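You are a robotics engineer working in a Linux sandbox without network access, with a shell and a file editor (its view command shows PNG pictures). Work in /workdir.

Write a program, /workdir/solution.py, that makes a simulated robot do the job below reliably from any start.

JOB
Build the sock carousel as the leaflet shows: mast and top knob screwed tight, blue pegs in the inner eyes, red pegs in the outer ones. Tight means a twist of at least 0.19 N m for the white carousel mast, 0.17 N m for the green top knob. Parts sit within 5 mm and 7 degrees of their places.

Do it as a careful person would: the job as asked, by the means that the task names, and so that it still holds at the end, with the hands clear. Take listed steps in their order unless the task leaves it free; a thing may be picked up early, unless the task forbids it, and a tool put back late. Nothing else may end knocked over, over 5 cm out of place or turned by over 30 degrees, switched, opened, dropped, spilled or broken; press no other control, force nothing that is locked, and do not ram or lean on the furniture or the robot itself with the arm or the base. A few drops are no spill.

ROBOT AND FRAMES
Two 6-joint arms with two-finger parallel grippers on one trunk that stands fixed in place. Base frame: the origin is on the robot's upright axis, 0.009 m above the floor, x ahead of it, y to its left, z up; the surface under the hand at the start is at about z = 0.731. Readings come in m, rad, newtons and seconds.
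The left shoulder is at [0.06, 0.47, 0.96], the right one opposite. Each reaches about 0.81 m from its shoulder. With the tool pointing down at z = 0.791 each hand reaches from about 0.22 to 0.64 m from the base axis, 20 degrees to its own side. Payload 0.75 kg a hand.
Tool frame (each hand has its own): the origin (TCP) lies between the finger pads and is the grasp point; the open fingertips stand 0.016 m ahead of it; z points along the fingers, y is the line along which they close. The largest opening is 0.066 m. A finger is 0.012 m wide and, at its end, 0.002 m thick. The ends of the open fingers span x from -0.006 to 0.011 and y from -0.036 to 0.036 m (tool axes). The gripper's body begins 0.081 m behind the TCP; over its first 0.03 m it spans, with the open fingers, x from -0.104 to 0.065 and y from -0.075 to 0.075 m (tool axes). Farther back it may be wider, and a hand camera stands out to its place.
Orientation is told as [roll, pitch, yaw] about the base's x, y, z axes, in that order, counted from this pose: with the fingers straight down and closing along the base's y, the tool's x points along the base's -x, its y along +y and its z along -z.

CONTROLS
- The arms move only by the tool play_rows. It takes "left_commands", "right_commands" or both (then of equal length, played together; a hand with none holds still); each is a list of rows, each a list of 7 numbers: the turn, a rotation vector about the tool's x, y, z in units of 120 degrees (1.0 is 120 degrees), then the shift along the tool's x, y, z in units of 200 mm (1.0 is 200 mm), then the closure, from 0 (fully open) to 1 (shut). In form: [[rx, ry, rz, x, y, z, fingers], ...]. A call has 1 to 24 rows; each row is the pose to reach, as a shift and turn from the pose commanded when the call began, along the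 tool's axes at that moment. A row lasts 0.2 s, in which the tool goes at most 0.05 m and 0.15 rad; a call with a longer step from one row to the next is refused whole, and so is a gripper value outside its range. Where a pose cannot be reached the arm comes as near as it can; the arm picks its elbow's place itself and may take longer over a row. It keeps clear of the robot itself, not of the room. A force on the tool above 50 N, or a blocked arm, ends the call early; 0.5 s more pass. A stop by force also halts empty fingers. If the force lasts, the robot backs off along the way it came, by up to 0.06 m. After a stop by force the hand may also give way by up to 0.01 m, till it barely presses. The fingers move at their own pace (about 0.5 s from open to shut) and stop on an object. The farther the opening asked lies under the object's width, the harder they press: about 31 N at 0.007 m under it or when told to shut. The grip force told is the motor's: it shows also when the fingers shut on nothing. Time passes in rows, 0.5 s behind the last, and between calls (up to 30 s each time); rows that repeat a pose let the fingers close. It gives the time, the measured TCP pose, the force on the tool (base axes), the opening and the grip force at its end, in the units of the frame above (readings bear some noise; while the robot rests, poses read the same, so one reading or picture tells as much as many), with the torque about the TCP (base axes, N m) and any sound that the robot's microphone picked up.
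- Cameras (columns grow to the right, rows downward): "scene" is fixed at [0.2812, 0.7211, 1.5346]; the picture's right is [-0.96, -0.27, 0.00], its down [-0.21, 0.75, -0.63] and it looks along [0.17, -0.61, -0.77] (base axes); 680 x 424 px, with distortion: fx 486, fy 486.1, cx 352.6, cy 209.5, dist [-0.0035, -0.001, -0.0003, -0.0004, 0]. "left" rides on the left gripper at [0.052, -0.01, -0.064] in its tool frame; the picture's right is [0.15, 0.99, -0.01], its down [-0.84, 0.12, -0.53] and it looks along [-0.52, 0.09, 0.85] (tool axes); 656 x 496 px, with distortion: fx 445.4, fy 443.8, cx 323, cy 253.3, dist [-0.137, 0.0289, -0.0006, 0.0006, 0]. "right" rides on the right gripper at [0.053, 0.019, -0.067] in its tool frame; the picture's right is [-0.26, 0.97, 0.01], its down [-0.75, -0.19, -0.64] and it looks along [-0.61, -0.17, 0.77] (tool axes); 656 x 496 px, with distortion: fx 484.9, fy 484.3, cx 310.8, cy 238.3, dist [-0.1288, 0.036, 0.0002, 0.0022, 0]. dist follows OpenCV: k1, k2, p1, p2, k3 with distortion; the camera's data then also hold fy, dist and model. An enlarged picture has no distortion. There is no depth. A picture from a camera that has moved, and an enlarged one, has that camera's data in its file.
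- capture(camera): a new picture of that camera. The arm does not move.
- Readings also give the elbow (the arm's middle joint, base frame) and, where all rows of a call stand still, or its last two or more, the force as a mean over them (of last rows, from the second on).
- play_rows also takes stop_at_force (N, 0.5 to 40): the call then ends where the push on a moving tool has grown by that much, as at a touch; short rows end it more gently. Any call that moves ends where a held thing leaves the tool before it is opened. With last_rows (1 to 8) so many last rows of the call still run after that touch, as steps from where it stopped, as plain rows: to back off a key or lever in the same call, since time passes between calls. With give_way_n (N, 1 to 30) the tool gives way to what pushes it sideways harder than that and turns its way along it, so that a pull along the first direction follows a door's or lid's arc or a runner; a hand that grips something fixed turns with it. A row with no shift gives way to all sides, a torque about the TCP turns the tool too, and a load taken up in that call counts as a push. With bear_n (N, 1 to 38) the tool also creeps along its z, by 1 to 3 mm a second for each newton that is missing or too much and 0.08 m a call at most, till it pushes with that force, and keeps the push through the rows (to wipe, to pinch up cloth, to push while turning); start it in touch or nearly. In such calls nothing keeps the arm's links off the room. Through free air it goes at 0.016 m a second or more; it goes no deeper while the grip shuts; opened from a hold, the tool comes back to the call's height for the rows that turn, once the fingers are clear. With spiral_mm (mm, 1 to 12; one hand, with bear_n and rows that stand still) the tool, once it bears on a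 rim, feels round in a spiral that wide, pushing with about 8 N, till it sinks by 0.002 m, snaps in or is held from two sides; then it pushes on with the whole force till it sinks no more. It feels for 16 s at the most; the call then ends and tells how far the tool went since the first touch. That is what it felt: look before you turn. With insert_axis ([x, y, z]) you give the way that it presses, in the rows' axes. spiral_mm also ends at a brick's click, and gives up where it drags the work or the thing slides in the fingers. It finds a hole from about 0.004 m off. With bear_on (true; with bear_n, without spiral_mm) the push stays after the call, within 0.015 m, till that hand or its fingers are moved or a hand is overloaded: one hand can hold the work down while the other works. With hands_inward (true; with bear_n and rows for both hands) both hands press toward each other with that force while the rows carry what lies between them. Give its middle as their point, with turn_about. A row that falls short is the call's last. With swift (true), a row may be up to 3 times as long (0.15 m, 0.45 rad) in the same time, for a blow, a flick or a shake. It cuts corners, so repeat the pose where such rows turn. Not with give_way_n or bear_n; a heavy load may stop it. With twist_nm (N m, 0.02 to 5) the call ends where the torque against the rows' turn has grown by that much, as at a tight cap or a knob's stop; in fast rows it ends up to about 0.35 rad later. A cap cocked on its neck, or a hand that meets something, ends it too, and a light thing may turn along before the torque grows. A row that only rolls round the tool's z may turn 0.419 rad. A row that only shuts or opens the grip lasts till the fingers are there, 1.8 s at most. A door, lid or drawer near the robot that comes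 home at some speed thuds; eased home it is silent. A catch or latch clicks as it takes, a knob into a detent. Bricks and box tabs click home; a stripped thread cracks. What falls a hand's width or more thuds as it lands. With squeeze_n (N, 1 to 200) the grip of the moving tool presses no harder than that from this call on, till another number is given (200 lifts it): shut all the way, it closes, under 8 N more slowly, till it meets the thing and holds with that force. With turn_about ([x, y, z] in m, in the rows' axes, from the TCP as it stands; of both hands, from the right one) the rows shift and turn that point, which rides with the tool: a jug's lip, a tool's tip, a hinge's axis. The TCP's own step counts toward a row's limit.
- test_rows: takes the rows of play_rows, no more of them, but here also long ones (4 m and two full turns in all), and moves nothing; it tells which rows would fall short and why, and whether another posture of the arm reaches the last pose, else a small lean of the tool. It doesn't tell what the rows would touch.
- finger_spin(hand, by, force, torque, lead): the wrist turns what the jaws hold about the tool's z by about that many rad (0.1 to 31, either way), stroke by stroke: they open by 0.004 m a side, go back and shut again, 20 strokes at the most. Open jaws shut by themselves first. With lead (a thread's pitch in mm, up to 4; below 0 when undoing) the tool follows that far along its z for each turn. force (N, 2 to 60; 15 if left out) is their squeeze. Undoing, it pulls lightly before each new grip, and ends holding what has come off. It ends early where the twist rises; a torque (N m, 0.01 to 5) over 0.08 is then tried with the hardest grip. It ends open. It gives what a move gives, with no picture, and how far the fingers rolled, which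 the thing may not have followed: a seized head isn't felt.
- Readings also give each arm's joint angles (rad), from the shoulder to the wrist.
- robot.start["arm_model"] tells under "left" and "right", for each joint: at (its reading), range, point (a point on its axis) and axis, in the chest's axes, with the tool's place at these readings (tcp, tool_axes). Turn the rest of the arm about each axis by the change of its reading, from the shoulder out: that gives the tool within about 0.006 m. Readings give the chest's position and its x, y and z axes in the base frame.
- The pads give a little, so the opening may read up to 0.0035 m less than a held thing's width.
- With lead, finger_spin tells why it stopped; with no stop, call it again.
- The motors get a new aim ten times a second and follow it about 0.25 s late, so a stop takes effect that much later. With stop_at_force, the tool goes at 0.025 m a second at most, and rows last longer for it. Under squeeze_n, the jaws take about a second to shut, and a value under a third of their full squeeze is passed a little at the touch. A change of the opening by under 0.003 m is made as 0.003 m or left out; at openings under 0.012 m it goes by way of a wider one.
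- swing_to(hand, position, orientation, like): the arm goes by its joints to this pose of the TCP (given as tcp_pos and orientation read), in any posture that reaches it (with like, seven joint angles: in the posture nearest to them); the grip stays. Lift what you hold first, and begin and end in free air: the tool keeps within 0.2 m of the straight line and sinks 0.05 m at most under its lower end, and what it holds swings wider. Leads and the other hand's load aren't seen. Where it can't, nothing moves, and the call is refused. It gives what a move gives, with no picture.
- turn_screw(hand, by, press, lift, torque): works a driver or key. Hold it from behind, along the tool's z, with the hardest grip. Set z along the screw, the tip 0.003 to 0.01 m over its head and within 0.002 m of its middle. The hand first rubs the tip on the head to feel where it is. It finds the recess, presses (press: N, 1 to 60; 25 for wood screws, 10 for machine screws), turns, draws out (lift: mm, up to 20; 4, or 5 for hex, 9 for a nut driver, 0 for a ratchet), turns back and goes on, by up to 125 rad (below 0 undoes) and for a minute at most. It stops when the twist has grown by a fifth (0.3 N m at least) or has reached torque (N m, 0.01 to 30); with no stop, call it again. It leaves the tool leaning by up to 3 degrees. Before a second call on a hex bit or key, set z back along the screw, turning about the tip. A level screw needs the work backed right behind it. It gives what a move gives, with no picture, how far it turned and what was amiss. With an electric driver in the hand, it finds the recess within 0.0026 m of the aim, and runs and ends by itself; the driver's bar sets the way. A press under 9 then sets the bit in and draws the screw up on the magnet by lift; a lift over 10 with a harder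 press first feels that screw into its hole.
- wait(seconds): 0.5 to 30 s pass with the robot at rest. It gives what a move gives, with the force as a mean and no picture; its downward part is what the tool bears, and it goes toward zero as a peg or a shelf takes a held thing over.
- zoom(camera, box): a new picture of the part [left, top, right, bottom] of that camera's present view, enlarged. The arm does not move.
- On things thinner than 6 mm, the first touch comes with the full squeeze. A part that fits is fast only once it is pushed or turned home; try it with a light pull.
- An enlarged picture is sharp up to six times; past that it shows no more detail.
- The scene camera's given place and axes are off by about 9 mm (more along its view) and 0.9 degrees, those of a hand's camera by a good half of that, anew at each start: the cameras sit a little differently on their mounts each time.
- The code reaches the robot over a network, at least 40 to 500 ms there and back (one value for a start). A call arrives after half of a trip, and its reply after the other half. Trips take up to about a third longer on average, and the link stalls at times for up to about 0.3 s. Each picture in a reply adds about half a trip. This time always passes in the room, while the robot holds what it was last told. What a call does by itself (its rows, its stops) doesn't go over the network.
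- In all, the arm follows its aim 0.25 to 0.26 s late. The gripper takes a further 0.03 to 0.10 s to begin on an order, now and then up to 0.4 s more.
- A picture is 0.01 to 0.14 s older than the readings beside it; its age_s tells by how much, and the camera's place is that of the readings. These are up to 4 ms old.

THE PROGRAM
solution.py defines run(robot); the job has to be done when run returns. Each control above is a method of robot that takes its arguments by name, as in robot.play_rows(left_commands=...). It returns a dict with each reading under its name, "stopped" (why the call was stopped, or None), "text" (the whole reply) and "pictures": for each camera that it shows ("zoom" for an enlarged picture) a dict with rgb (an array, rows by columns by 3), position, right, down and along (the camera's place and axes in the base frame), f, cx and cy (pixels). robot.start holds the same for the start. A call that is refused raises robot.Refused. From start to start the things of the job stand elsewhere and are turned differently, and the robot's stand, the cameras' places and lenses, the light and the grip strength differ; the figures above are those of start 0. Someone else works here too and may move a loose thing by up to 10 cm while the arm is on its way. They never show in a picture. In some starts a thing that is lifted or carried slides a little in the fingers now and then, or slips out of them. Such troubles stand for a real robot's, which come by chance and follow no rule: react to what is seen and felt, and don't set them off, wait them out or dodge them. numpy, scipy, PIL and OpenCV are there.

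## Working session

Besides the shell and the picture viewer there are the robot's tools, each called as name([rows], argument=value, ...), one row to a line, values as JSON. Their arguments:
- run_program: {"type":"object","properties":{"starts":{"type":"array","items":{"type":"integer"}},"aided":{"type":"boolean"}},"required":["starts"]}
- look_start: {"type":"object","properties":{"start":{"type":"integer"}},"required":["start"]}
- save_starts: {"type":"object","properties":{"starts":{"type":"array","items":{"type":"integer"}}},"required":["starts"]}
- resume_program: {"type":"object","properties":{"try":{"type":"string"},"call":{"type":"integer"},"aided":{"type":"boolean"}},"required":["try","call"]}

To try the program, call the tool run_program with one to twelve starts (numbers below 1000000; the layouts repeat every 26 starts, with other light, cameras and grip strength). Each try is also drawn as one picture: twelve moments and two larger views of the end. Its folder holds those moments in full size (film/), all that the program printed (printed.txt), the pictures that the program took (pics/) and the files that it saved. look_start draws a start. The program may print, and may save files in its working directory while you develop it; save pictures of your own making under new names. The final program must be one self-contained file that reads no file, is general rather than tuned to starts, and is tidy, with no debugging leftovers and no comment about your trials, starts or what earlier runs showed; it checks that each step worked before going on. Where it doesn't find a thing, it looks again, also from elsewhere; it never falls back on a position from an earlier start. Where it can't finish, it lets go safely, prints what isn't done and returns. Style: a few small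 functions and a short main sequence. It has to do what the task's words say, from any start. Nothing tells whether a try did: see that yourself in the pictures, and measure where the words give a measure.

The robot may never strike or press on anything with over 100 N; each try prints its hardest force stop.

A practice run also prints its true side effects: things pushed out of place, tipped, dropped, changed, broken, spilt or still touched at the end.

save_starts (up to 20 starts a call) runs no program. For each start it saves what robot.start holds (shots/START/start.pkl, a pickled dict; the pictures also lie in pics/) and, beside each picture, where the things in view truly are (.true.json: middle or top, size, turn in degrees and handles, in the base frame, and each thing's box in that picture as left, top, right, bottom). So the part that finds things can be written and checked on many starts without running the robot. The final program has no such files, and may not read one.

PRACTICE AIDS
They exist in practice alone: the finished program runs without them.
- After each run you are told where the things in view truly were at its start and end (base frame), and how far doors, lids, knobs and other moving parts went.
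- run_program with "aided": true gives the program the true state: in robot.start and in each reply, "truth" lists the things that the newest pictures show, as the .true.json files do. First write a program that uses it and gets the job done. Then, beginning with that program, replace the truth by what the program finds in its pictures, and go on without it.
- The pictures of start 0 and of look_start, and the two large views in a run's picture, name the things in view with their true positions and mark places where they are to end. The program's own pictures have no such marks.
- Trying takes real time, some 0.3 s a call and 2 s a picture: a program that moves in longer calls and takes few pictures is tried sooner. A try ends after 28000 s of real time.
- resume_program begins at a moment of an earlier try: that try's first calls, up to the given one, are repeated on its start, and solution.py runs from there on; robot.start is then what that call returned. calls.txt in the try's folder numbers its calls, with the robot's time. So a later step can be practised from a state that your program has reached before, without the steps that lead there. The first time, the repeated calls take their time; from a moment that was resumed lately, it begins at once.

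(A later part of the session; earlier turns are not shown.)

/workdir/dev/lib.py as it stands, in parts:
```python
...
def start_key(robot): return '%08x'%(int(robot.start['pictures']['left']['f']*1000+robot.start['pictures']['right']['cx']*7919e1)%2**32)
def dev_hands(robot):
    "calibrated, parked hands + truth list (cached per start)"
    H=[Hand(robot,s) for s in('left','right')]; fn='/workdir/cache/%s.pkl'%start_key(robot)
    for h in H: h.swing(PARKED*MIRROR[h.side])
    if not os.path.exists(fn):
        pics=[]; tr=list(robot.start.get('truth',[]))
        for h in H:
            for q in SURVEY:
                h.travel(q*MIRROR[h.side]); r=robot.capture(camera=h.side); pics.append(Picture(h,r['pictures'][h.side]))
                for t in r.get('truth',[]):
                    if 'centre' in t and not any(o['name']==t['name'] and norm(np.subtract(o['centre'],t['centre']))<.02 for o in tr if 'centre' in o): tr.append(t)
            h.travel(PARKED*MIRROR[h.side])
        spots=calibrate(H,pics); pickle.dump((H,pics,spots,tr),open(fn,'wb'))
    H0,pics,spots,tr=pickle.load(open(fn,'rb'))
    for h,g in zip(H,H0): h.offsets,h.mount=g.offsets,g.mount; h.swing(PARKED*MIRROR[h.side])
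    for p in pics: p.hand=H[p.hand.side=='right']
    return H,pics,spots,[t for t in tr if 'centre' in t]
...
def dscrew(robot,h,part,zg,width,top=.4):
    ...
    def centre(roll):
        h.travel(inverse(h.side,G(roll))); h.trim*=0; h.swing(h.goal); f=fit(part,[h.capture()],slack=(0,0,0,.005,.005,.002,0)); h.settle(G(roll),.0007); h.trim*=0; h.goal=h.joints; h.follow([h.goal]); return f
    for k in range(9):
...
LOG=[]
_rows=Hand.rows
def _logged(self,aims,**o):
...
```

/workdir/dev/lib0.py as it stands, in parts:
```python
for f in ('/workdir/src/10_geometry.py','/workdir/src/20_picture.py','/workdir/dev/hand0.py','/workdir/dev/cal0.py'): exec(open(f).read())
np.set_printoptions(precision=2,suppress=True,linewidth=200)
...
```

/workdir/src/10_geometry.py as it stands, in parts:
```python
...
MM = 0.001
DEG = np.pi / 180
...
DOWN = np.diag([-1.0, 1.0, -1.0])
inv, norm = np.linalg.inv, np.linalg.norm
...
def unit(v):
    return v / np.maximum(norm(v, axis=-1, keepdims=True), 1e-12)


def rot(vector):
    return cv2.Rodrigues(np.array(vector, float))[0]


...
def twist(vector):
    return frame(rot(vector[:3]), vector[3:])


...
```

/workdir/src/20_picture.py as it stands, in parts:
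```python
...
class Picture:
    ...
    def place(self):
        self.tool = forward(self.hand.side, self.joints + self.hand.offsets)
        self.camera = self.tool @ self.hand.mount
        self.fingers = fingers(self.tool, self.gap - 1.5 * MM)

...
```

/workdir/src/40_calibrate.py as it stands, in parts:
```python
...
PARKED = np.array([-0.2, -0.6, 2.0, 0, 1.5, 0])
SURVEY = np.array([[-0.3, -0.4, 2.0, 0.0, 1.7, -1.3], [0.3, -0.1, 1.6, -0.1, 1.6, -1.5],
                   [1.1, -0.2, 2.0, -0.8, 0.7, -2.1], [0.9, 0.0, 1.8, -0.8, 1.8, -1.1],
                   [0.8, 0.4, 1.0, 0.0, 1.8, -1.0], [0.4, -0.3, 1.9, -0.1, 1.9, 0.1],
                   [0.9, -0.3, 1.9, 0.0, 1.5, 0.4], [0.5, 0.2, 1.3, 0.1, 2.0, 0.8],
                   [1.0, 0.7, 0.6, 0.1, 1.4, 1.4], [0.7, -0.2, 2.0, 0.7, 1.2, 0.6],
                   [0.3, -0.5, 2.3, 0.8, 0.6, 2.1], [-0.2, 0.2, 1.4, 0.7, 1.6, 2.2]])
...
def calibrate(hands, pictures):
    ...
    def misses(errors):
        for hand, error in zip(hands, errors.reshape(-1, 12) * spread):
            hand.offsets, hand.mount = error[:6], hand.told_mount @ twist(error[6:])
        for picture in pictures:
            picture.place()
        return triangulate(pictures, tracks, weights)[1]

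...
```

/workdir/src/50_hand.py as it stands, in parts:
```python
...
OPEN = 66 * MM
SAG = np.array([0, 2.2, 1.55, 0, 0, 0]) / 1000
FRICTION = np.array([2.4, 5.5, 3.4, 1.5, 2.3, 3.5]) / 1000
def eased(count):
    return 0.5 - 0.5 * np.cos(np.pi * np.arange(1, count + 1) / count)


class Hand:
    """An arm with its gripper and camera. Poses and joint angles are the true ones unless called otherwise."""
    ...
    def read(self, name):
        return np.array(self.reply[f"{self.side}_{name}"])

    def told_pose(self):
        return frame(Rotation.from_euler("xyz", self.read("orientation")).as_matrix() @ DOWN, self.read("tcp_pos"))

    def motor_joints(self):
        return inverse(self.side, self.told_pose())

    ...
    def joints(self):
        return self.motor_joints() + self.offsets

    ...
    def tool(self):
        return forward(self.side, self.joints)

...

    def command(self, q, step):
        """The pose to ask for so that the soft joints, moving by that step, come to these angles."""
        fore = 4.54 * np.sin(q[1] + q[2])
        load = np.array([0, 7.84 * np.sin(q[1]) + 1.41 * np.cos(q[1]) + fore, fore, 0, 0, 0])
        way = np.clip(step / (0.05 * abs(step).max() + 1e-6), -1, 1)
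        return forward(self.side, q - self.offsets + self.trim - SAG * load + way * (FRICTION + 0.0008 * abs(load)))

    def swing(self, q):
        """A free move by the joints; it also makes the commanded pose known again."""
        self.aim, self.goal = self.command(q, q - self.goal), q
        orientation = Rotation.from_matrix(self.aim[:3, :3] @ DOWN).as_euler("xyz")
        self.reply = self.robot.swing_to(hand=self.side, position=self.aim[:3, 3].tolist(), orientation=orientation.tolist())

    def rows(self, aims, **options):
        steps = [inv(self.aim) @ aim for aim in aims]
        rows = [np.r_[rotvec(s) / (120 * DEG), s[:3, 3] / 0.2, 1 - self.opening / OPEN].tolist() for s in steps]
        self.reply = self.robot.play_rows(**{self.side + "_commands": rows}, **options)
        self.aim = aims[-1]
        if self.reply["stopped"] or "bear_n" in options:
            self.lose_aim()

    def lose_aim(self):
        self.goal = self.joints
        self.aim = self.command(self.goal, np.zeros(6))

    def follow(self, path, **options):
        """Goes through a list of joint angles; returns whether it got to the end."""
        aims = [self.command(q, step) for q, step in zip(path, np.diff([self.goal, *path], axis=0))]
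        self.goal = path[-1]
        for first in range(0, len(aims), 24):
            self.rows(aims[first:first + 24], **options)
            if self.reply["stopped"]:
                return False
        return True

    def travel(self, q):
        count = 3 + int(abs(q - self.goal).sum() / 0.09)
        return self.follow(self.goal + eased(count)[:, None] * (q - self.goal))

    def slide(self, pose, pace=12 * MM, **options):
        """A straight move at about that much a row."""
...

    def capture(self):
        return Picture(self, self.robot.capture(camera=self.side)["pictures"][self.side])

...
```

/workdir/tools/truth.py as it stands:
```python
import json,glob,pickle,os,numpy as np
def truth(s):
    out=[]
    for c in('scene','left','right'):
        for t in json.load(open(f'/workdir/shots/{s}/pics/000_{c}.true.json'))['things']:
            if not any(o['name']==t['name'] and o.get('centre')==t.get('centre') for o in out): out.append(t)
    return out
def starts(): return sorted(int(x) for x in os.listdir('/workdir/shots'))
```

```bash
cd /workdir && python3 - <<'EOF'
p='/workdir/src/10_geometry.py'; s=open(p).read()
s=s[:s.index('def rot(vector)')]+'''def rot(vectors):
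    vectors = np.array(vectors, float)
    return Rotation.from_rotvec(vectors.reshape(-1, 3)).as_matrix().reshape(vectors.shape + (3,))


def rotvec(poses):
    return Rotation.from_matrix(poses[..., :3, :3]).as_rotvec()


def frame(axes=np.eye(3), origin=(0, 0, 0)):
    pose = np.zeros(np.broadcast_shapes(np.shape(axes)[:-2], np.shape(origin)[:-1]) + (4, 4))
    pose[..., :3, :3], pose[..., :3, 3], pose[..., 3, 3] = axes, origin, 1
    return pose


def shift(vectors):
    return frame(origin=vectors)


def turn(axis, angles):
    return frame(rot(np.multiply.outer(angles, axis)))


def about(point, motion):
    return shift(point) @ motion @ shift(-point)


def apply(poses, points):
    if np.ndim(points) == 1:
        return poses[..., :3, :3] @ points + poses[..., :3, 3]
    return points @ poses[..., :3, :3].swapaxes(-1, -2) + poses[..., None, :3, 3]


def heading(vectors):
    return np.arctan2(vectors[..., 1], vectors[..., 0])


def wrap(angle, period=2 * np.pi):
    return (angle + period / 2) % period - period / 2


def angle_between(a, b):
    return np.arctan2(norm(np.cross(a, b), axis=-1), np.sum(a * b, -1))


def blend(a, b, shares):
    step = inv(a) @ b
    return a @ shift(np.multiply.outer(shares, step[:3, 3])) @ turn(rotvec(step), shares)


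def combinations(*choices):
    return [grid.ravel() for grid in np.meshgrid(*choices, indexing="ij")]


# ---------------------------------------------------------------- the arms' kinematics

SHOULDER = {"left": np.array([0.06, 0.47, 0.96]), "right": np.array([0.06, -0.47, 0.96])}
MIRROR = {"left": np.array([-1, 1, 1, -1, 1, -1]), "right": np.ones(6)}
JOINT_AXES = np.array([Z, Y, Y, Z, Y, Z])
LINKS = np.array([0 * Z, [0.05955, 0, 0.3], 0.3 * Z, 0 * Z, 0 * Z, 0.1998 * Z])
JOINT_MIN = np.array([-1.6, -1.2, 0.42, -2.8, 0.2, -2.9])
JOINT_MAX = np.array([1.6, 1.18, 2.95, 2.8, 2.13, 2.9])


def chain(side, q):
    """The frames at the far ends of an arm's six links."""
    frames = [shift(SHOULDER[side])]
    for axis, link, angles in zip(JOINT_AXES, LINKS, np.moveaxis(q, -1, 0)):
        frames.append(frames[-1] @ turn(axis, angles) @ shift(link))
    return frames[1:]


def forward(side, q):
    return chain(side, q)[-1]


def inverse(side, poses):
    """Elbow-up joint angles; for a pose out of reach the elbow comes out straight."""
    wrist = apply(poses, -LINKS[5]) - SHOULDER[side]
    out, up, span, upper = norm(wrist[..., :2], axis=-1), wrist[..., 2], norm(wrist, axis=-1), norm(LINKS[1])
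    cosine = (upper ** 2 + span ** 2 - LINKS[2, 2] ** 2) / (2 * upper * span)
    lean = np.arctan2(out, up) - np.arccos(np.clip(cosine, -1, 1))
    fore = np.arctan2(out - upper * np.sin(lean), up - upper * np.cos(lean))
    hand = (turn(Y, -fore) @ turn(Z, -heading(wrist)) @ poses)[..., :3, :3]
    lean = lean - np.arctan2(LINKS[1, 0], LINKS[1, 2])
    return np.stack([heading(wrist), lean, fore - lean, heading(hand[..., 2]), angle_between(hand[..., 2], Z),
                     np.arctan2(hand[..., 2, 1], -hand[..., 2, 0])], -1)


def joint_room(q):
    """How far the joints are from their nearest limit."""
    return np.minimum(q - JOINT_MIN, JOINT_MAX - q).min(-1)


'''
open(p,'w').write(s)
p='/workdir/src/40_calibrate.py'; s=open(p).read()
s=s.replace("twist(error[6:])","frame(rot(error[6:9]), error[9:])"); open(p,'w').write(s)
p='/workdir/src/50_hand.py'; s=open(p).read()
a=s.index('    def command'); b=s.index('    def capture')
s=s[:a]+'''    def command(self, q, step):
        """The pose to ask for so that the soft joints, moving by that step, come to these angles."""
        fore = 4.54 * np.sin(q[1] + q[2])
        load = np.array([0, 7.84 * np.sin(q[1]) + 1.41 * np.cos(q[1]) + fore, fore, 0, 0, 0])
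        way = np.clip(step / (0.05 * abs(step[:5]).max() + 1e-6), -1, 1)
        return forward(self.side, q - self.offsets + self.trim - SAG * load + way * (FRICTION + 0.0008 * abs(load)))

    def play(self, aims, **options):
        """Plays rows to these commanded poses; returns whether it got to the end."""
        rows = []
        for begin, end in zip([self.aim, *aims], aims):
            step = inv(begin) @ end
            rolls = norm(step[:3, 3]) + norm(step[:2, 2]) < 1e-7
            count = 1 + int(max(norm(step[:3, 3]) / 0.048, norm(rotvec(step)) / (0.41 if rolls else 0.147)))
            rows.extend(blend(begin, end, np.arange(1, count + 1) / count))
        for first in range(0, len(rows), 24):
            steps = inv(self.aim) @ rows[first:first + 24]
            numbers = np.c_[rotvec(steps) / (120 * DEG), steps[:, :3, 3] / 0.2, [1 - self.opening / OPEN] * len(steps)]
            self.reply = self.robot.play_rows(**{self.side + "_commands": numbers.tolist()}, **options)
            self.aim = self.aim @ steps[-1]
            if self.reply["stopped"]:
                self.aim, self.goal = self.told_pose(), self.joints
                return False
        return True

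    def anchor(self):
        """Rows only give steps: this makes the commanded pose known again."""
        orientation = Rotation.from_matrix(self.aim[:3, :3] @ DOWN).as_euler("xyz")
        self.reply = self.robot.swing_to(hand=self.side, position=self.aim[:3, 3].tolist(), orientation=orientation.tolist())

    def follow(self, path, **options):
        aims = [self.command(q, step) for q, step in zip(path, np.diff([self.goal, *path], axis=0))]
        self.goal = path[-1]
        return self.play(aims, **options)

    def travel(self, q):
        """Moves by the joints."""
        poses = forward(self.side, np.linspace(self.goal, q, 9))
        steps = inv(poses[:-1]) @ poses[1:]
        count = 3 + int(max(norm(steps[:, :3, 3], axis=1).sum() / 0.03, norm(rotvec(steps), axis=1).sum() / 0.095))
        return self.follow(self.goal + eased(count)[:, None] * (q - self.goal))

    def slide(self, pose, pace=12 * MM, **options):
        """Moves straight, by about that much a row."""
        begin = forward(self.side, self.goal)
        step = inv(begin) @ pose
        count = 2 + int((norm(step[:3, 3]) + 0.2 * norm(rotvec(step))) / pace)
        return self.follow(inverse(self.side, blend(begin, pose, eased(count))), **options)

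    def settle(self, pose, tolerance=1.0 * MM, point=0 * Z):
        """Corrects by the readings until that point of the tool is in its place."""
        goal = inverse(self.side, pose)
        for _ in range(6):
            if norm(apply(self.tool, point) - apply(pose, point)) < tolerance:
                break
            self.goal = self.joints
            self.follow([goal])
            self.trim = 0.5 * (self.trim + np.clip(goal - self.joints, -0.02, 0.02))
        self.trim = np.zeros(6)

    def grip(self, opening, **options):
        self.opening = np.clip(opening, 0, OPEN)
        self.play([self.aim], **options)

'''+s[b:]
open(p,'w').write(s)
p='/workdir/dev/lib.py'; s=open(p).read()
s=s.replace("    for h in H: h.swing(PARKED*MIRROR[h.side])\n","    for h in H: h.travel(h.goal-.25*np.eye(6)[1]); h.travel(PARKED*MIRROR[h.side]); h.anchor()\n").replace("; h.swing(PARKED*MIRROR[h.side])","; h.travel(PARKED*MIRROR[h.side]); h.anchor()").replace("h.swing(h.goal)","h.anchor()")
a=s.index('_rows=Hand.rows')
s=s[:a]+'''_play=Hand.play
def _logged(self,aims,**o):
    q0=self.motor_joints(); ok=_play(self,aims,**o)
    if ok: LOG.append((self.side,q0,inverse(self.side,self.aim),self.motor_joints(),self.goal-self.offsets,len(aims),self.read('force'),self.read('ft_torque')))
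    return ok
Hand.play=_logged
def turn_about(p,v): return about(p,frame(rot(v)))
def shortest_turn(a,b): return unit(np.cross(a,b))*angle_between(a,b)
'''
open(p,'w').write(s)
EOF
cat > /tmp/s.py <<'EOF'
import sys; sys.path[:0]=['/workdir/dev','/workdir/tools']
from lib import *
from truth import *
for s in starts()[:26:2]:
    class R: start=pickle.load(open(f'shots/{s}/start.pkl','rb'))
    o=[]
    for side in('left','right'):
        h=Hand(R,side); q=h.goal-.25*np.eye(6)[1]
        o+=[h.tool[:3,3],h.goal,'%.2f'%forward(side,np.linspace(q,PARKED*MIRROR[side],9))[:,2,3].min()]
    print(s,*o)
Q=np.r_[[PARKED],SURVEY,[PARKED]]
print([round(forward('right',np.linspace(a,b,9))[:,2,3].min(),2) for a,b in zip(Q,Q[1:])]); print(forward('right',Q)[:,:3,3].T)
EOF
python3 /tmp/s.py
```

```text
0 [0.33 0.45 1.03] [-0.06 -0.28  1.98 -0.    1.45 -0.06] 1.09 [0.28 0.04 0.95] [ 1.16  0.86  0.6  -0.    1.7   1.16] 1.08
2 [0.31 0.32 1.09] [-0.53 -0.22  1.73  0.    1.65 -0.53] 1.10 [ 0.35 -0.05  0.99] [0.97 0.58 0.94 0.   1.64 0.96] 1.10
4 [0.42 0.4  1.02] [-0.2   0.04  1.67  0.    1.45 -0.2 ] 1.10 [ 0.35 -0.03  0.97] [0.99 0.66 0.87 0.   1.63 0.98] 1.10
6 [0.32 0.31 1.07] [-0.55 -0.17  1.72  0.    1.6  -0.55] 1.10 [ 0.29 -0.03  1.06] [1.09 0.53 0.8  0.   1.83 1.09] 1.10
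8 [0.45 0.32 0.99] [-0.38  0.22  1.51  0.    1.43 -0.37] 1.09 [ 0.35 -0.04  0.96] [ 0.98  0.63  0.97 -0.    1.56  0.98] 1.09
10 [0.39 0.45 1.07] [-0.05 -0.08  1.63 -0.    1.59 -0.05] 1.10 [0.35 0.02 0.96] [1.03 0.96 0.36 0.   1.84 1.03] 1.10
12 [0.41 0.27 1.03] [-0.53  0.16  1.47  0.    1.53 -0.53] 1.10 [ 0.33 -0.12  1.05] [ 0.91  0.3   1.22 -0.    1.64  0.91] 1.10
27 [0.32 0.15 1.06] [-0.89  0.2   1.31 -0.    1.65 -0.89] 1.10 [ 0.33 -0.12  1.05] [0.91 0.3  1.21 0.   1.65 0.91] 1.10
29 [0.35 0.29 1.07] [-0.56 -0.05  1.61  0.    1.6  -0.55] 1.10 [ 0.35 -0.03  1.  ] [0.99 0.7  0.71 0.   1.75 0.99] 1.10
31 [0.31 0.17 1.08] [-0.87  0.1   1.39  0.    1.67 -0.87] 1.10 [ 0.29 -0.04  1.06] [1.09 0.52 0.83 0.   1.81 1.09] 1.10
33 [0.36 0.21 1.05] [-0.72  0.15  1.4   0.    1.61 -0.71] 1.10 [ 0.34 -0.1   0.98] [0.93 0.4  1.29 0.   1.47 0.93] 1.09
35 [0.33 0.14 0.99] [-0.9   0.26  1.46 -0.    1.44 -0.89] 1.10 [ 0.33 -0.11  1.  ] [ 0.92  0.33  1.31 -0.    1.52  0.91] 1.10
37 [0.39 0.33 0.99] [-0.41  0.03  1.75 -0.    1.37 -0.41] 1.08 [ 0.35 -0.02  0.97] [ 1.    0.7   0.8  -0.    1.66  0.99] 1.10
[np.float64(1.05), np.float64(1.05), np.float64(1.07), np.float64(1.05), np.float64(1.06), np.float64(1.06), np.float64(1.06), np.float64(1.06), np.float64(1.05), np.float64(1.04), np.float64(1.04), np.float64(1.07), np.float64(1.08)]
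[[ 0.28  0.26  0.39  0.33  0.34  0.38  0.25  0.23  0.36  0.37  0.23  0.36  0.48  0.28]
 [-0.51 -0.53 -0.39 -0.14 -0.34 -0.14 -0.41 -0.25 -0.29  0.06 -0.17 -0.29 -0.42 -0.51]
 [ 1.1   1.05  1.09  1.08  1.07  1.06  1.07  1.06  1.08  1.05  1.04  1.07  1.08  1.1 ]]
```

```bash
cd /workdir
cat > solution.py <<'EOF'
import sys; sys.path[:0]=['/workdir/dev','/workdir/tools']
from lib import *
def run(robot):
    H,pics,spots,tr=dev_hands(robot); print(len(spots),len(tr)); pickle.dump(LOG,open('log.pkl','wb'))
    os.symlink('/workdir/cache/%s.pkl'%start_key(robot),'/workdir/cache/s%s'%os.getcwd().split('start')[-1])
EOF
python3 - <<'EOF'
import sys; sys.path[:0]=['/workdir/dev']
from lib import *
for s in (0,1,2):
    class R: start=pickle.load(open(f'shots/{s}/start.pkl','rb'))
    os.symlink('/workdir/cache/%s.pkl'%start_key(R),'/workdir/cache/s%d'%s)
EOF
ls -lL cache
```

```text
total 137544
-rw-r--r-- 1 agent agent 23470392 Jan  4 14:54 017e5974.pkl
-rw-r--r-- 1 agent agent 23471720 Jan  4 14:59 018258b3.pkl
-rw-r--r-- 1 agent agent 23470811 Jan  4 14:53 0183b240.pkl
-rw-r--r-- 1 agent agent 23470392 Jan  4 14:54 s0
-rw-r--r-- 1 agent agent 23471720 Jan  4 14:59 s1
-rw-r--r-- 1 agent agent 23470811 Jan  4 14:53 s2
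```

run_program(starts=[3,4,5,6,7,8,9,10,11,12,36], aided=true)

```text
start 3: the program ran to its end; ended at 149 s after 62 calls; force stops 0; side effects: none; picture: runs/019_start3/film.png
truly, at the start (base frame, m): weighted carousel foot middle [0.467, -0.017, 0.755], turned -155.0 degrees; black thrust collar middle [0.548, 0.278, 0.74], turned 6.0 degrees; green square hub middle [0.507, 0.38, 0.75], turned 39.0 degrees; white carousel arm middle [0.311, 0.289, 0.753], turned 87.0 degrees; blue swivel peg middle [0.504, -0.172, 0.776], turned 97.0 degrees; red swivel peg middle [0.437, -0.29, 0.776], turned 67.0 degrees; white carousel arm middle [0.361, 0.241, 0.746], turned -83.0 degrees; blue swivel peg middle [0.425, -0.242, 0.776], turned -77.0 degrees; red swivel peg middle [0.516, -0.221, 0.776], turned 151.0 degrees; white carousel arm middle [0.401, 0.314, 0.753], turned -81.0 degrees; blue swivel peg middle [0.414, -0.194, 0.776], turned 153.0 degrees; red swivel peg middle [0.527, -0.269, 0.776], turned 102.0 degrees; white carousel arm middle [0.45, 0.329, 0.75], turned 112.0 degrees; blue swivel peg middle [0.448, -0.338, 0.776], turned -59.0 degrees; red swivel peg middle [0.539, -0.317, 0.776], turned -77.0 degrees; white carousel mast middle [0.496, -0.394, 0.748], turned -70.0 degrees
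truly, at the end (base frame, m): weighted carousel foot middle [0.467, -0.017, 0.755], turned -155.0 degrees; black thrust collar middle [0.548, 0.278, 0.74], turned 6.0 degrees; green square hub middle [0.507, 0.38, 0.75], turned 39.0 degrees; white carousel arm middle [0.311, 0.289, 0.753], turned 87.0 degrees; white carousel arm middle [0.361, 0.241, 0.746], turned -83.0 degrees; blue swivel peg middle [0.425, -0.242, 0.776], turned -77.0 degrees; white carousel arm middle [0.401, 0.314, 0.753], turned -81.0 degrees; red swivel peg middle [0.527, -0.269, 0.776], turned 102.0 degrees; white carousel arm middle [0.45, 0.329, 0.75], turned 112.0 degrees; blue swivel peg middle [0.448, -0.338, 0.776], turned -59.0 degrees; red swivel peg middle [0.539, -0.317, 0.776], turned -77.0 degrees; white carousel mast middle [0.496, -0.394, 0.748], turned -70.0 degrees; green top knob middle [0.612, -0.156, 0.747], turned -34.0 degrees; carousel arm tray middle [0.422, 0.315, 0.746], turned -81.0 degrees
355 17

start 4: the program ran to its end; ended at 148 s after 62 calls; force stops 0; side effects: none; picture: runs/019_start4/film.png
truly, at the start (base frame, m): weighted carousel foot middle [0.444, 0.089, 0.761], turned 27.0 degrees; black thrust collar middle [0.559, 0.273, 0.748], turned -22.0 degrees; green square hub middle [0.556, 0.348, 0.757], turned 45.0 degrees; white carousel arm middle [0.344, 0.378, 0.76], turned -101.0 degrees; blue swivel peg middle [0.314, -0.106, 0.781], turned -90.0 degrees; red swivel peg middle [0.399, -0.106, 0.781], turned 121.0 degrees; white carousel arm middle [0.383, 0.364, 0.758], turned 75.0 degrees; blue swivel peg middle [0.398, -0.242, 0.781], turned -167.0 degrees; red swivel peg middle [0.314, -0.197, 0.781],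 turned 144.0 degrees; white carousel arm middle [0.443, 0.359, 0.758], turned 85.0 degrees; blue swivel peg middle [0.399, -0.152, 0.781], turned -27.0 degrees; red swivel peg middle [0.399, -0.197, 0.781], turned 100.0 degrees; white carousel arm middle [0.484, 0.34, 0.76], turned 72.0 degrees; blue swivel peg middle [0.314, -0.242, 0.781], turned -90.0 degrees; red swivel peg middle [0.314, -0.151, 0.781], turned -67.0 degrees; white carousel mast middle [0.543, -0.357, 0.755], turned -20.0 degrees
truly, at the end (base frame, m): weighted carousel foot middle [0.444, 0.089, 0.761], turned 27.0 degrees; black thrust collar middle [0.559, 0.273, 0.748], turned -22.0 degrees; green square hub middle [0.556, 0.348, 0.757], turned 45.0 degrees; white carousel arm middle [0.344, 0.378, 0.76], turned -101.0 degrees; blue swivel peg middle [0.314, -0.106, 0.781], turned -90.0 degrees; red swivel peg middle [0.399, -0.106, 0.781], turned 121.0 degrees; white carousel arm middle [0.383, 0.364, 0.758], turned 75.0 degrees; blue swivel peg middle [0.398, -0.242, 0.781], turned -167.0 degrees; red swivel peg middle [0.314, -0.197, 0.781], turned 144.0 degrees; white carousel arm middle [0.443, 0.359, 0.758], turned 85.0 degrees; blue swivel peg middle [0.399, -0.152, 0.781], turned -27.0 degrees; red swivel peg middle [0.399, -0.197, 0.781], turned 100.0 degrees; white carousel arm middle [0.484, 0.34, 0.76], turned 72.0 degrees; blue swivel peg middle [0.314, -0.242, 0.781], turned -90.0 degrees; red swivel peg middle [0.314, -0.151, 0.781], turned -67.0 degrees; white carousel mast middle [0.543, -0.357, 0.755], turned -20.0 degrees
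232 16

start 5: the program ran to its end; ended at 143 s after 62 calls; force stops 0; side effects: none; picture: runs/019_start5/film.png
truly, at the start (base frame, m): weighted carousel foot middle [0.436, -0.018, 0.768], turned 69.0 degrees; black thrust collar middle [0.591, 0.216, 0.753], turned -91.0 degrees; green square hub middle [0.596, 0.291, 0.763], turned 90.0 degrees; white carousel arm middle [0.354, 0.294, 0.763], turned 85.0 degrees; blue swivel peg middle [0.279, -0.153, 0.79], turned 169.0 degrees; red swivel peg middle [0.342, -0.32, 0.79], turned -52.0 degrees; white carousel arm middle [0.406, 0.281, 0.764], turned 86.0 degrees; blue swivel peg middle [0.352, -0.27, 0.79], turned 86.0 degrees; red swivel peg middle [0.362, -0.221, 0.79], turned 53.0 degrees; white carousel arm middle [0.457, 0.269, 0.766], turned -95.0 degrees; blue swivel peg middle [0.259, -0.252, 0.79], turned -74.0 degrees; red swivel peg middle [0.249, -0.301, 0.79], turned 10.0 degrees; white carousel arm middle [0.51, 0.253, 0.766], turned 85.0 degrees; blue swivel peg middle [0.372, -0.171, 0.79], turned 0.0 degrees; red swivel peg middle [0.269, -0.202, 0.79], turned 117.0 degrees; white carousel mast middle [0.405, -0.395, 0.846], turned -56.0 degrees
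truly, at the end (base frame, m): weighted carousel foot middle [0.436, -0.018, 0.768], turned 69.0 degrees; black thrust collar middle [0.591, 0.216, 0.753], turned -91.0 degrees; green square hub middle [0.596, 0.291, 0.763], turned 90.0 degrees; white carousel arm middle [0.354, 0.294, 0.763], turned 85.0 degrees; blue swivel peg middle [0.279, -0.153, 0.79], turned 169.0 degrees; red swivel peg middle [0.342, -0.32, 0.79], turned -52.0 degrees; white carousel arm middle [0.406, 0.281, 0.764], turned 86.0 degrees; blue swivel peg middle [0.352, -0.27, 0.79], turned 86.0 degrees; red swivel peg middle [0.362, -0.221, 0.79], turned 53.0 degrees; white carousel arm middle [0.457, 0.269, 0.766], turned -95.0 degrees; blue swivel peg middle [0.259, -0.252, 0.79], turned -74.0 degrees; red swivel peg middle [0.249, -0.301, 0.79], turned 10.0 degrees; white carousel arm middle [0.51, 0.253, 0.766], turned 85.0 degrees; blue swivel peg middle [0.372, -0.171, 0.79], turned 0.0 degrees; red swivel peg middle [0.269, -0.202, 0.79], turned 117.0 degrees; white carousel mast middle [0.405, -0.395, 0.846], turned -56.0 degrees
225 16

start 6: the program ran to its end; ended at 144 s after 62 calls; force stops 0; side effects: none; picture: runs/019_start6/film.png
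truly, at the start (base frame, m): weighted carousel foot middle [0.476, 0.031, 0.76], turned 57.0 degrees; black thrust collar middle [0.617, 0.25, 0.746], turned 179.0 degrees; green square hub middle [0.622, 0.334, 0.755], turned -173.0 degrees; white carousel arm middle [0.416, 0.352, 0.758], turned -106.0 degrees; blue swivel peg middle [0.349, -0.106, 0.779], turned -82.0 degrees; red swivel peg middle [0.337, -0.15, 0.779], turned 113.0 degrees; white carousel arm middle [0.461, 0.339, 0.758], turned -106.0 degrees; blue swivel peg middle [0.287, -0.251, 0.776], turned -165.0 degrees; red swivel peg middle [0.42, -0.172, 0.779], turned 146.0 degrees; white carousel arm middle [0.513, 0.331, 0.756], turned 71.0 degrees; blue swivel peg middle [0.432, -0.128, 0.779], turned -44.0 degrees; red swivel peg middle [0.408, -0.217, 0.779], turned 130.0 degrees; white carousel arm middle [0.55, 0.313, 0.756], turned 74.0 degrees; blue swivel peg middle [0.421, -0.25, 0.776], turned 145.0 degrees; red swivel peg middle [0.325, -0.194, 0.779], turned 5.0 degrees; white carousel mast middle [0.4, -0.332, 0.753], turned -20.0 degrees
truly, at the end (base frame, m): weighted carousel foot middle [0.476, 0.031, 0.76], turned 57.0 degrees; black thrust collar middle [0.617, 0.25, 0.746], turned 179.0 degrees; green square hub middle [0.622, 0.334, 0.755], turned -173.0 degrees; white carousel arm middle [0.416, 0.352, 0.758], turned -106.0 degrees; blue swivel peg middle [0.349, -0.106, 0.779], turned -82.0 degrees; red swivel peg middle [0.337, -0.15, 0.779], turned 113.0 degrees; white carousel arm middle [0.461, 0.339, 0.758], turned -106.0 degrees; blue swivel peg middle [0.287, -0.251, 0.776], turned -165.0 degrees; red swivel peg middle [0.42, -0.172, 0.779], turned 146.0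 degrees; white carousel arm middle [0.513, 0.331, 0.756], turned 71.0 degrees; blue swivel peg middle [0.432, -0.128, 0.779], turned -44.0 degrees; red swivel peg middle [0.408, -0.217, 0.779], turned 130.0 degrees; white carousel arm middle [0.55, 0.313, 0.756], turned 74.0 degrees; blue swivel peg middle [0.421, -0.25, 0.776], turned 145.0 degrees; red swivel peg middle [0.325, -0.194, 0.779], turned 5.0 degrees; white carousel mast middle [0.4, -0.332, 0.753], turned -20.0 degrees
148 16

start 7: the program ran to its end; ended at 144 s after 62 calls; force stops 0; side effects: none; picture: runs/019_start7/film.png
truly, at the start (base frame, m): weighted carousel foot middle [0.43, -0.05, 0.759], turned 7.0 degrees; black thrust collar middle [0.527, 0.129, 0.744], turned -96.0 degrees; green square hub middle [0.534, 0.204, 0.754], turned 81.0 degrees; white carousel arm middle [0.298, 0.183, 0.757], turned 88.0 degrees; blue swivel peg middle [0.287, -0.245, 0.782], turned -10.0 degrees; red swivel peg middle [0.284, -0.349, 0.782], turned -178.0 degrees; white carousel arm middle [0.348, 0.206, 0.754], turned 83.0 degrees; blue swivel peg middle [0.381, -0.352, 0.782], turned -83.0 degrees; red swivel peg middle [0.384, -0.248, 0.782], turned 133.0 degrees; white carousel arm middle [0.398, 0.171, 0.757], turned 88.0 degrees; blue swivel peg middle [0.359, -0.316, 0.777], turned 49.0 degrees; red swivel peg middle [0.286, -0.297, 0.782], turned 125.0 degrees; white carousel arm middle [0.462, 0.173, 0.757], turned -98.0 degrees; blue swivel peg middle [0.257, -0.394, 0.777], turned -6.0 degrees; red swivel peg middle [0.351, -0.402, 0.777], turned 46.0 degrees; white carousel mast middle [0.474, -0.459, 0.751], turned -80.0 degrees
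truly, at the end (base frame, m): weighted carousel foot middle [0.43, -0.05, 0.759], turned 7.0 degrees; black thrust collar middle [0.527, 0.129, 0.744], turned -96.0 degrees; green square hub middle [0.534, 0.204, 0.754], turned 81.0 degrees; white carousel arm middle [0.298, 0.183, 0.757], turned 88.0 degrees; blue swivel peg middle [0.287, -0.245, 0.782], turned -10.0 degrees; red swivel peg middle [0.284, -0.349, 0.782], turned -178.0 degrees; white carousel arm middle [0.348, 0.206, 0.754], turned 83.0 degrees; blue swivel peg middle [0.381, -0.352, 0.782], turned -83.0 degrees; red swivel peg middle [0.384, -0.248, 0.782], turned 133.0 degrees; white carousel arm middle [0.398, 0.171, 0.757], turned 88.0 degrees; blue swivel peg middle [0.359, -0.316, 0.777], turned 49.0 degrees; red swivel peg middle [0.286, -0.297, 0.782], turned 125.0 degrees; white carousel arm middle [0.462, 0.173, 0.757], turned -98.0 degrees; blue swivel peg middle [0.257, -0.394, 0.777], turned -6.0 degrees; red swivel peg middle [0.351, -0.402, 0.777], turned 46.0 degrees; white carousel mast middle [0.474, -0.459, 0.751], turned -80.0 degrees
270 17

start 8: the program ran to its end; ended at 140 s after 62 calls; force stops 0; side effects: none; picture: runs/019_start8/film.png
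truly, at the start (base frame, m): weighted carousel foot middle [0.538, 0.006, 0.765], turned -103.0 degrees; black thrust collar middle [0.516, 0.232, 0.752], turned 4.0 degrees; green square hub middle [0.5, 0.331, 0.76], turned -79.0 degrees; white carousel arm middle [0.321, 0.235, 0.763], turned -79.0 degrees; blue swivel peg middle [0.45, -0.255, 0.78], turned -13.0 degrees; red swivel peg middle [0.47, -0.201, 0.784], turned -85.0 degrees; white carousel arm middle [0.375, 0.246, 0.761], turned 103.0 degrees; blue swivel peg middle [0.411, -0.243, 0.781], turned -32.0 degrees; red swivel peg middle [0.362, -0.215, 0.78], turned -174.0 degrees; white carousel arm middle [0.412, 0.27, 0.76], turned 105.0 degrees; blue swivel peg middle [0.395, -0.297, 0.784], turned -85.0 degrees; red swivel peg middle [0.478, -0.29, 0.784], turned 129.0 degrees; white carousel arm middle [0.45, 0.272, 0.76], turned 103.0 degrees; blue swivel peg middle [0.399, -0.341, 0.784], turned -85.0 degrees; red swivel peg middle [0.482, -0.334, 0.784], turned -85.0 degrees; white carousel mast middle [0.582, -0.309, 0.837], turned -26.0 degrees
truly, at the end (base frame, m): weighted carousel foot middle [0.538, 0.006, 0.765], turned -103.0 degrees; black thrust collar middle [0.516, 0.232, 0.752], turned 4.0 degrees; green square hub middle [0.5, 0.331, 0.76], turned -79.0 degrees; white carousel arm middle [0.321, 0.235, 0.763], turned -79.0 degrees; blue swivel peg middle [0.45, -0.255, 0.78], turned -13.0 degrees; red swivel peg middle [0.47, -0.201, 0.784], turned -85.0 degrees; white carousel arm middle [0.375, 0.246, 0.761], turned 103.0 degrees; blue swivel peg middle [0.411, -0.243, 0.781], turned -32.0 degrees; red swivel peg middle [0.362, -0.215, 0.78], turned -174.0 degrees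; white carousel arm middle [0.412, 0.27, 0.76], turned 105.0 degrees; blue swivel peg middle [0.395, -0.297, 0.784], turned -85.0 degrees; red swivel peg middle [0.478, -0.29, 0.784], turned 129.0 degrees; white carousel arm middle [0.45, 0.272, 0.76], turned 103.0 degrees; blue swivel peg middle [0.399, -0.341, 0.784], turned -85.0 degrees; red swivel peg middle [0.482, -0.334, 0.784], turned -85.0 degrees; white carousel mast middle [0.582, -0.309, 0.837], turned -26.0 degrees
154 17

start 9: the program ran to its end; ended at 135 s after 62 calls; force stops 0; side effects: none; picture: runs/019_start9/film.png
truly, at the start (base frame, m): weighted carousel foot middle [0.383, -0.08, 0.758], turned -120.0 degrees; black thrust collar middle [0.498, 0.13, 0.745], turned 22.0 degrees; green square hub middle [0.487, 0.257, 0.754], turned -93.0 degrees; white carousel arm middle [0.3, 0.186, 0.757], turned 83.0 degrees; blue swivel peg middle [0.404, -0.277, 0.777], turned -163.0 degrees; red swivel peg middle [0.32, -0.28, 0.777], turned -37.0 degrees; white carousel arm middle [0.341, 0.203, 0.757], turned -89.0 degrees; blue swivel peg middle [0.379, -0.235, 0.774], turned 101.0 degrees; red swivel peg middle [0.319, -0.235, 0.777], turned -18.0 degrees; white carousel arm middle [0.391, 0.196, 0.756], turned 89.0 degrees; blue swivel peg middle [0.322, -0.324, 0.777], turned -88.0 degrees; red swivel peg middle [0.406, -0.321, 0.777], turned -65.0 degrees; white carousel arm middle [0.437, 0.169, 0.757], turned 87.0 degrees; blue swivel peg middle [0.324, -0.369, 0.777], turned -88.0 degrees; red swivel peg middle [0.407, -0.366, 0.777], turned 79.0 degrees; white carousel mast middle [0.455, -0.436, 0.752], turned -7.0 degrees
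truly, at the end (base frame, m): weighted carousel foot middle [0.383, -0.08, 0.758], turned -120.0 degrees; black thrust collar middle [0.498, 0.13, 0.745], turned 22.0 degrees; green square hub middle [0.487, 0.257, 0.754], turned -93.0 degrees; white carousel arm middle [0.3, 0.186, 0.757], turned 83.0 degrees; blue swivel peg middle [0.404, -0.277, 0.777], turned -163.0 degrees; red swivel peg middle [0.32, -0.28, 0.777], turned -37.0 degrees; white carousel arm middle [0.341, 0.203, 0.757], turned -89.0 degrees; blue swivel peg middle [0.379, -0.235, 0.774], turned 101.0 degrees; red swivel peg middle [0.319, -0.235, 0.777], turned -18.0 degrees; white carousel arm middle [0.391, 0.196, 0.756], turned 89.0 degrees; blue swivel peg middle [0.322, -0.324, 0.777], turned -88.0 degrees; red swivel peg middle [0.406, -0.321, 0.777], turned -65.0 degrees; white carousel arm middle [0.437, 0.169, 0.757], turned 87.0 degrees; blue swivel peg middle [0.324, -0.369, 0.777], turned -88.0 degrees; red swivel peg middle [0.407, -0.366, 0.777], turned 79.0 degrees; white carousel mast middle [0.455, -0.436, 0.752], turned -7.0 degrees
312 16

start 10: the program ran to its end; ended at 136 s after 62 calls; force stops 0; side effects: none; picture: runs/019_start10/film.png
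truly, at the start (base frame, m): weighted carousel foot middle [0.403, 0.082, 0.762], turned -111.0 degrees; black thrust collar middle [0.514, 0.279, 0.747], turned 139.0 degrees; green square hub middle [0.476, -0.111, 0.757], turned -154.0 degrees; white carousel arm middle [0.264, 0.344, 0.76], turned -91.0 degrees; blue swivel peg middle [0.392, -0.159, 0.784], turned -15.0 degrees; red swivel peg middle [0.387, -0.108, 0.784], turned 155.0 degrees; white carousel arm middle [0.317, 0.331, 0.76], turned 73.0 degrees; blue swivel peg middle [0.298, -0.168, 0.784], turned -84.0 degrees; red swivel peg middle [0.293, -0.118, 0.784], turned -40.0 degrees; white carousel arm middle [0.378, 0.353, 0.757], turned 97.0 degrees; blue swivel peg middle [0.397, -0.209, 0.784], turned -91.0 degrees; red swivel peg middle [0.303, -0.218, 0.784], turned -94.0 degrees; white carousel arm middle [0.439, 0.346, 0.756], turned 107.0 degrees; blue swivel peg middle [0.309, -0.269, 0.784], turned -84.0 degrees; red swivel peg middle [0.395, -0.307, 0.754], turned 29.0 degrees; white carousel mast middle [0.429, -0.306, 0.839], turned -157.0 degrees
truly, at the end (base frame, m): weighted carousel foot middle [0.403, 0.082, 0.762], turned -111.0 degrees; black thrust collar middle [0.514, 0.279, 0.747], turned 139.0 degrees; green square hub middle [0.476, -0.111, 0.757], turned -154.0 degrees; white carousel arm middle [0.264, 0.344, 0.76], turned -91.0 degrees; blue swivel peg middle [0.392, -0.159, 0.784], turned -15.0 degrees; red swivel peg middle [0.387, -0.108, 0.784], turned 155.0 degrees; white carousel arm middle [0.317, 0.331, 0.76], turned 73.0 degrees; blue swivel peg middle [0.298, -0.168, 0.784], turned -84.0 degrees; red swivel peg middle [0.293, -0.118, 0.784],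 turned -40.0 degrees; white carousel arm middle [0.378, 0.353, 0.757], turned 97.0 degrees; blue swivel peg middle [0.397, -0.209, 0.784], turned -91.0 degrees; red swivel peg middle [0.303, -0.218, 0.784], turned -94.0 degrees; white carousel arm middle [0.439, 0.346, 0.756], turned 107.0 degrees; blue swivel peg middle [0.309, -0.269, 0.784], turned -84.0 degrees; red swivel peg middle [0.395, -0.307, 0.754], turned 29.0 degrees; white carousel mast middle [0.429, -0.306, 0.839], turned -157.0 degrees
429 16

start 11: the program ran to its end; ended at 137 s after 62 calls; force stops 0; side effects: none; picture: runs/019_start11/film.png
truly, at the start (base frame, m): weighted carousel foot middle [0.465, 0.032, 0.774], turned 176.0 degrees; black thrust collar middle [0.522, 0.295, 0.759], turned 131.0 degrees; green square hub middle [0.508, 0.389, 0.769], turned 74.0 degrees; white carousel arm middle [0.277, 0.33, 0.772], turned -89.0 degrees; blue swivel peg middle [0.32, -0.125, 0.797], turned -87.0 degrees; red swivel peg middle [0.324, -0.229, 0.797], turned -29.0 degrees; white carousel arm middle [0.331, 0.331, 0.772], turned -89.0 degrees; blue swivel peg middle [0.327, -0.281, 0.797], turned 31.0 degrees; red swivel peg middle [0.419, -0.173, 0.797], turned 101.0 degrees; white carousel arm middle [0.385, 0.331, 0.77], turned 91.0 degrees; blue swivel peg middle [0.417, -0.121, 0.797], turned -134.0 degrees; red swivel peg middle [0.421, -0.224, 0.797], turned 161.0 degrees; white carousel arm middle [0.431, 0.318, 0.772], turned 82.0 degrees; blue swivel peg middle [0.424, -0.276, 0.797], turned -157.0 degrees; red swivel peg middle [0.322, -0.177, 0.797], turned 164.0 degrees; white carousel mast middle [0.516, -0.289, 0.858], turned 50.0 degrees
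truly, at the end (base frame, m): weighted carousel foot middle [0.465, 0.032, 0.774], turned 176.0 degrees; black thrust collar middle [0.522, 0.295, 0.759], turned 131.0 degrees; green square hub middle [0.508, 0.389, 0.769], turned 74.0 degrees; white carousel arm middle [0.277, 0.33, 0.772], turned -89.0 degrees; blue swivel peg middle [0.32, -0.125, 0.797], turned -87.0 degrees; red swivel peg middle [0.324, -0.229, 0.797], turned -29.0 degrees; white carousel arm middle [0.331, 0.331, 0.772], turned -89.0 degrees; blue swivel peg middle [0.327, -0.281, 0.797], turned 31.0 degrees; red swivel peg middle [0.419, -0.173, 0.797], turned 101.0 degrees; white carousel arm middle [0.385, 0.331, 0.77], turned 91.0 degrees; blue swivel peg middle [0.417, -0.121, 0.797], turned -134.0 degrees; red swivel peg middle [0.421, -0.224, 0.797], turned 161.0 degrees; white carousel arm middle [0.431, 0.318, 0.772], turned 82.0 degrees; blue swivel peg middle [0.424, -0.276, 0.797], turned -157.0 degrees; red swivel peg middle [0.322, -0.177, 0.797], turned 164.0 degrees; white carousel mast middle [0.516, -0.289, 0.858], turned 50.0 degrees
190 16

start 12: the program ran to its end; ended at 132 s after 62 calls; force stops 0; side effects: none; picture: runs/019_start12/film.png
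truly, at the start (base frame, m): weighted carousel foot middle [0.531, -0.085, 0.77], turned -93.0 degrees; black thrust collar middle [0.586, 0.129, 0.755], turned -1.0 degrees; green square hub middle [0.507, -0.264, 0.765], turned -59.0 degrees; white carousel arm middle [0.355, 0.231, 0.768], turned -95.0 degrees; blue swivel peg middle [0.424, -0.382, 0.79], turned 135.0 degrees; red swivel peg middle [0.417, -0.238, 0.79], turned -87.0 degrees; white carousel arm middle [0.405, 0.226, 0.768], turned -95.0 degrees; blue swivel peg middle [0.33, -0.29, 0.79], turned -87.0 degrees; red swivel peg middle [0.42, -0.286, 0.79], turned -87.0 degrees; white carousel arm middle [0.458, 0.236, 0.764], turned 85.0 degrees; blue swivel peg middle [0.422, -0.334, 0.79], turned -148.0 degrees; red swivel peg middle [0.332, -0.338, 0.79], turned 113.0 degrees; white carousel arm middle [0.506, 0.202, 0.768], turned -119.0 degrees; blue swivel peg middle [0.334, -0.386, 0.79], turned -102.0 degrees; red swivel peg middle [0.328, -0.242, 0.79], turned 5.0 degrees; white carousel mast middle [0.487, -0.451, 0.763], turned -109.0 degrees
truly, at the end (base frame, m): weighted carousel foot middle [0.531, -0.085, 0.77], turned -93.0 degrees; black thrust collar middle [0.586, 0.129, 0.755], turned -1.0 degrees; green square hub middle [0.507, -0.264, 0.765], turned -59.0 degrees; white carousel arm middle [0.355, 0.231, 0.768], turned -95.0 degrees; blue swivel peg middle [0.424, -0.382, 0.79], turned 135.0 degrees; red swivel peg middle [0.417, -0.238, 0.79], turned -87.0 degrees; white carousel arm middle [0.405, 0.226, 0.768], turned -95.0 degrees; blue swivel peg middle [0.33, -0.29, 0.79], turned -87.0 degrees; red swivel peg middle [0.42, -0.286, 0.79], turned -87.0 degrees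; white carousel arm middle [0.458, 0.236, 0.764], turned 85.0 degrees; blue swivel peg middle [0.422, -0.334, 0.79], turned -148.0 degrees; red swivel peg middle [0.332, -0.338, 0.79], turned 113.0 degrees; white carousel arm middle [0.506, 0.202, 0.768], turned -119.0 degrees; blue swivel peg middle [0.334, -0.386, 0.79], turned -102.0 degrees; red swivel peg middle [0.328, -0.242, 0.79], turned 5.0 degrees; white carousel mast middle [0.487, -0.451, 0.763], turned -109.0 degrees
178 16

start 36: the program ran to its end; ended at 147 s after 62 calls; force stops 0; side effects: none; picture: runs/019_start36/film.png
truly, at the start (base frame, m): weighted carousel foot middle [0.403, 0.082, 0.762], turned -111.0 degrees; black thrust collar middle [0.514, 0.279, 0.747], turned 139.0 degrees; green square hub middle [0.476, -0.111, 0.757], turned -154.0 degrees; white carousel arm middle [0.264, 0.344, 0.76], turned -91.0 degrees; blue swivel peg middle [0.392, -0.158, 0.784], turned -15.0 degrees; red swivel peg middle [0.387, -0.108, 0.784], turned 155.0 degrees; white carousel arm middle [0.317, 0.331, 0.76], turned 73.0 degrees; blue swivel peg middle [0.298, -0.168, 0.784], turned -84.0 degrees; red swivel peg middle [0.293, -0.118, 0.784], turned -40.0 degrees; white carousel arm middle [0.377, 0.354, 0.757], turned 97.0 degrees; blue swivel peg middle [0.398, -0.209, 0.784], turned -91.0 degrees; red swivel peg middle [0.303, -0.218, 0.784], turned -94.0 degrees; white carousel arm middle [0.439, 0.346, 0.756], turned 107.0 degrees; blue swivel peg middle [0.309, -0.269, 0.784], turned -84.0 degrees; red swivel peg middle [0.396, -0.301, 0.755], turned 27.0 degrees; white carousel mast middle [0.43, -0.306, 0.839], turned -157.0 degrees
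truly, at the end (base frame, m): weighted carousel foot middle [0.403, 0.082, 0.762], turned -111.0 degrees; black thrust collar middle [0.514, 0.279, 0.747], turned 139.0 degrees; green square hub middle [0.476, -0.111, 0.757], turned -154.0 degrees; white carousel arm middle [0.264, 0.344, 0.76], turned -91.0 degrees; blue swivel peg middle [0.392, -0.158, 0.784], turned -15.0 degrees; red swivel peg middle [0.387, -0.108, 0.784], turned 155.0 degrees; white carousel arm middle [0.317, 0.331, 0.76], turned 73.0 degrees; blue swivel peg middle [0.298, -0.168, 0.784], turned -84.0 degrees; red swivel peg middle [0.293, -0.118, 0.784], turned -40.0 degrees; white carousel arm middle [0.377, 0.354, 0.757], turned 97.0 degrees; blue swivel peg middle [0.398, -0.209, 0.784], turned -91.0 degrees; red swivel peg middle [0.303, -0.218, 0.784], turned -94.0 degrees; white carousel arm middle [0.439, 0.346, 0.756], turned 107.0 degrees; blue swivel peg middle [0.309, -0.269, 0.784], turned -84.0 degrees; red swivel peg middle [0.396, -0.301, 0.755], turned 27.0 degrees; white carousel mast middle [0.43, -0.306, 0.839], turned -157.0 degrees
451 16
```

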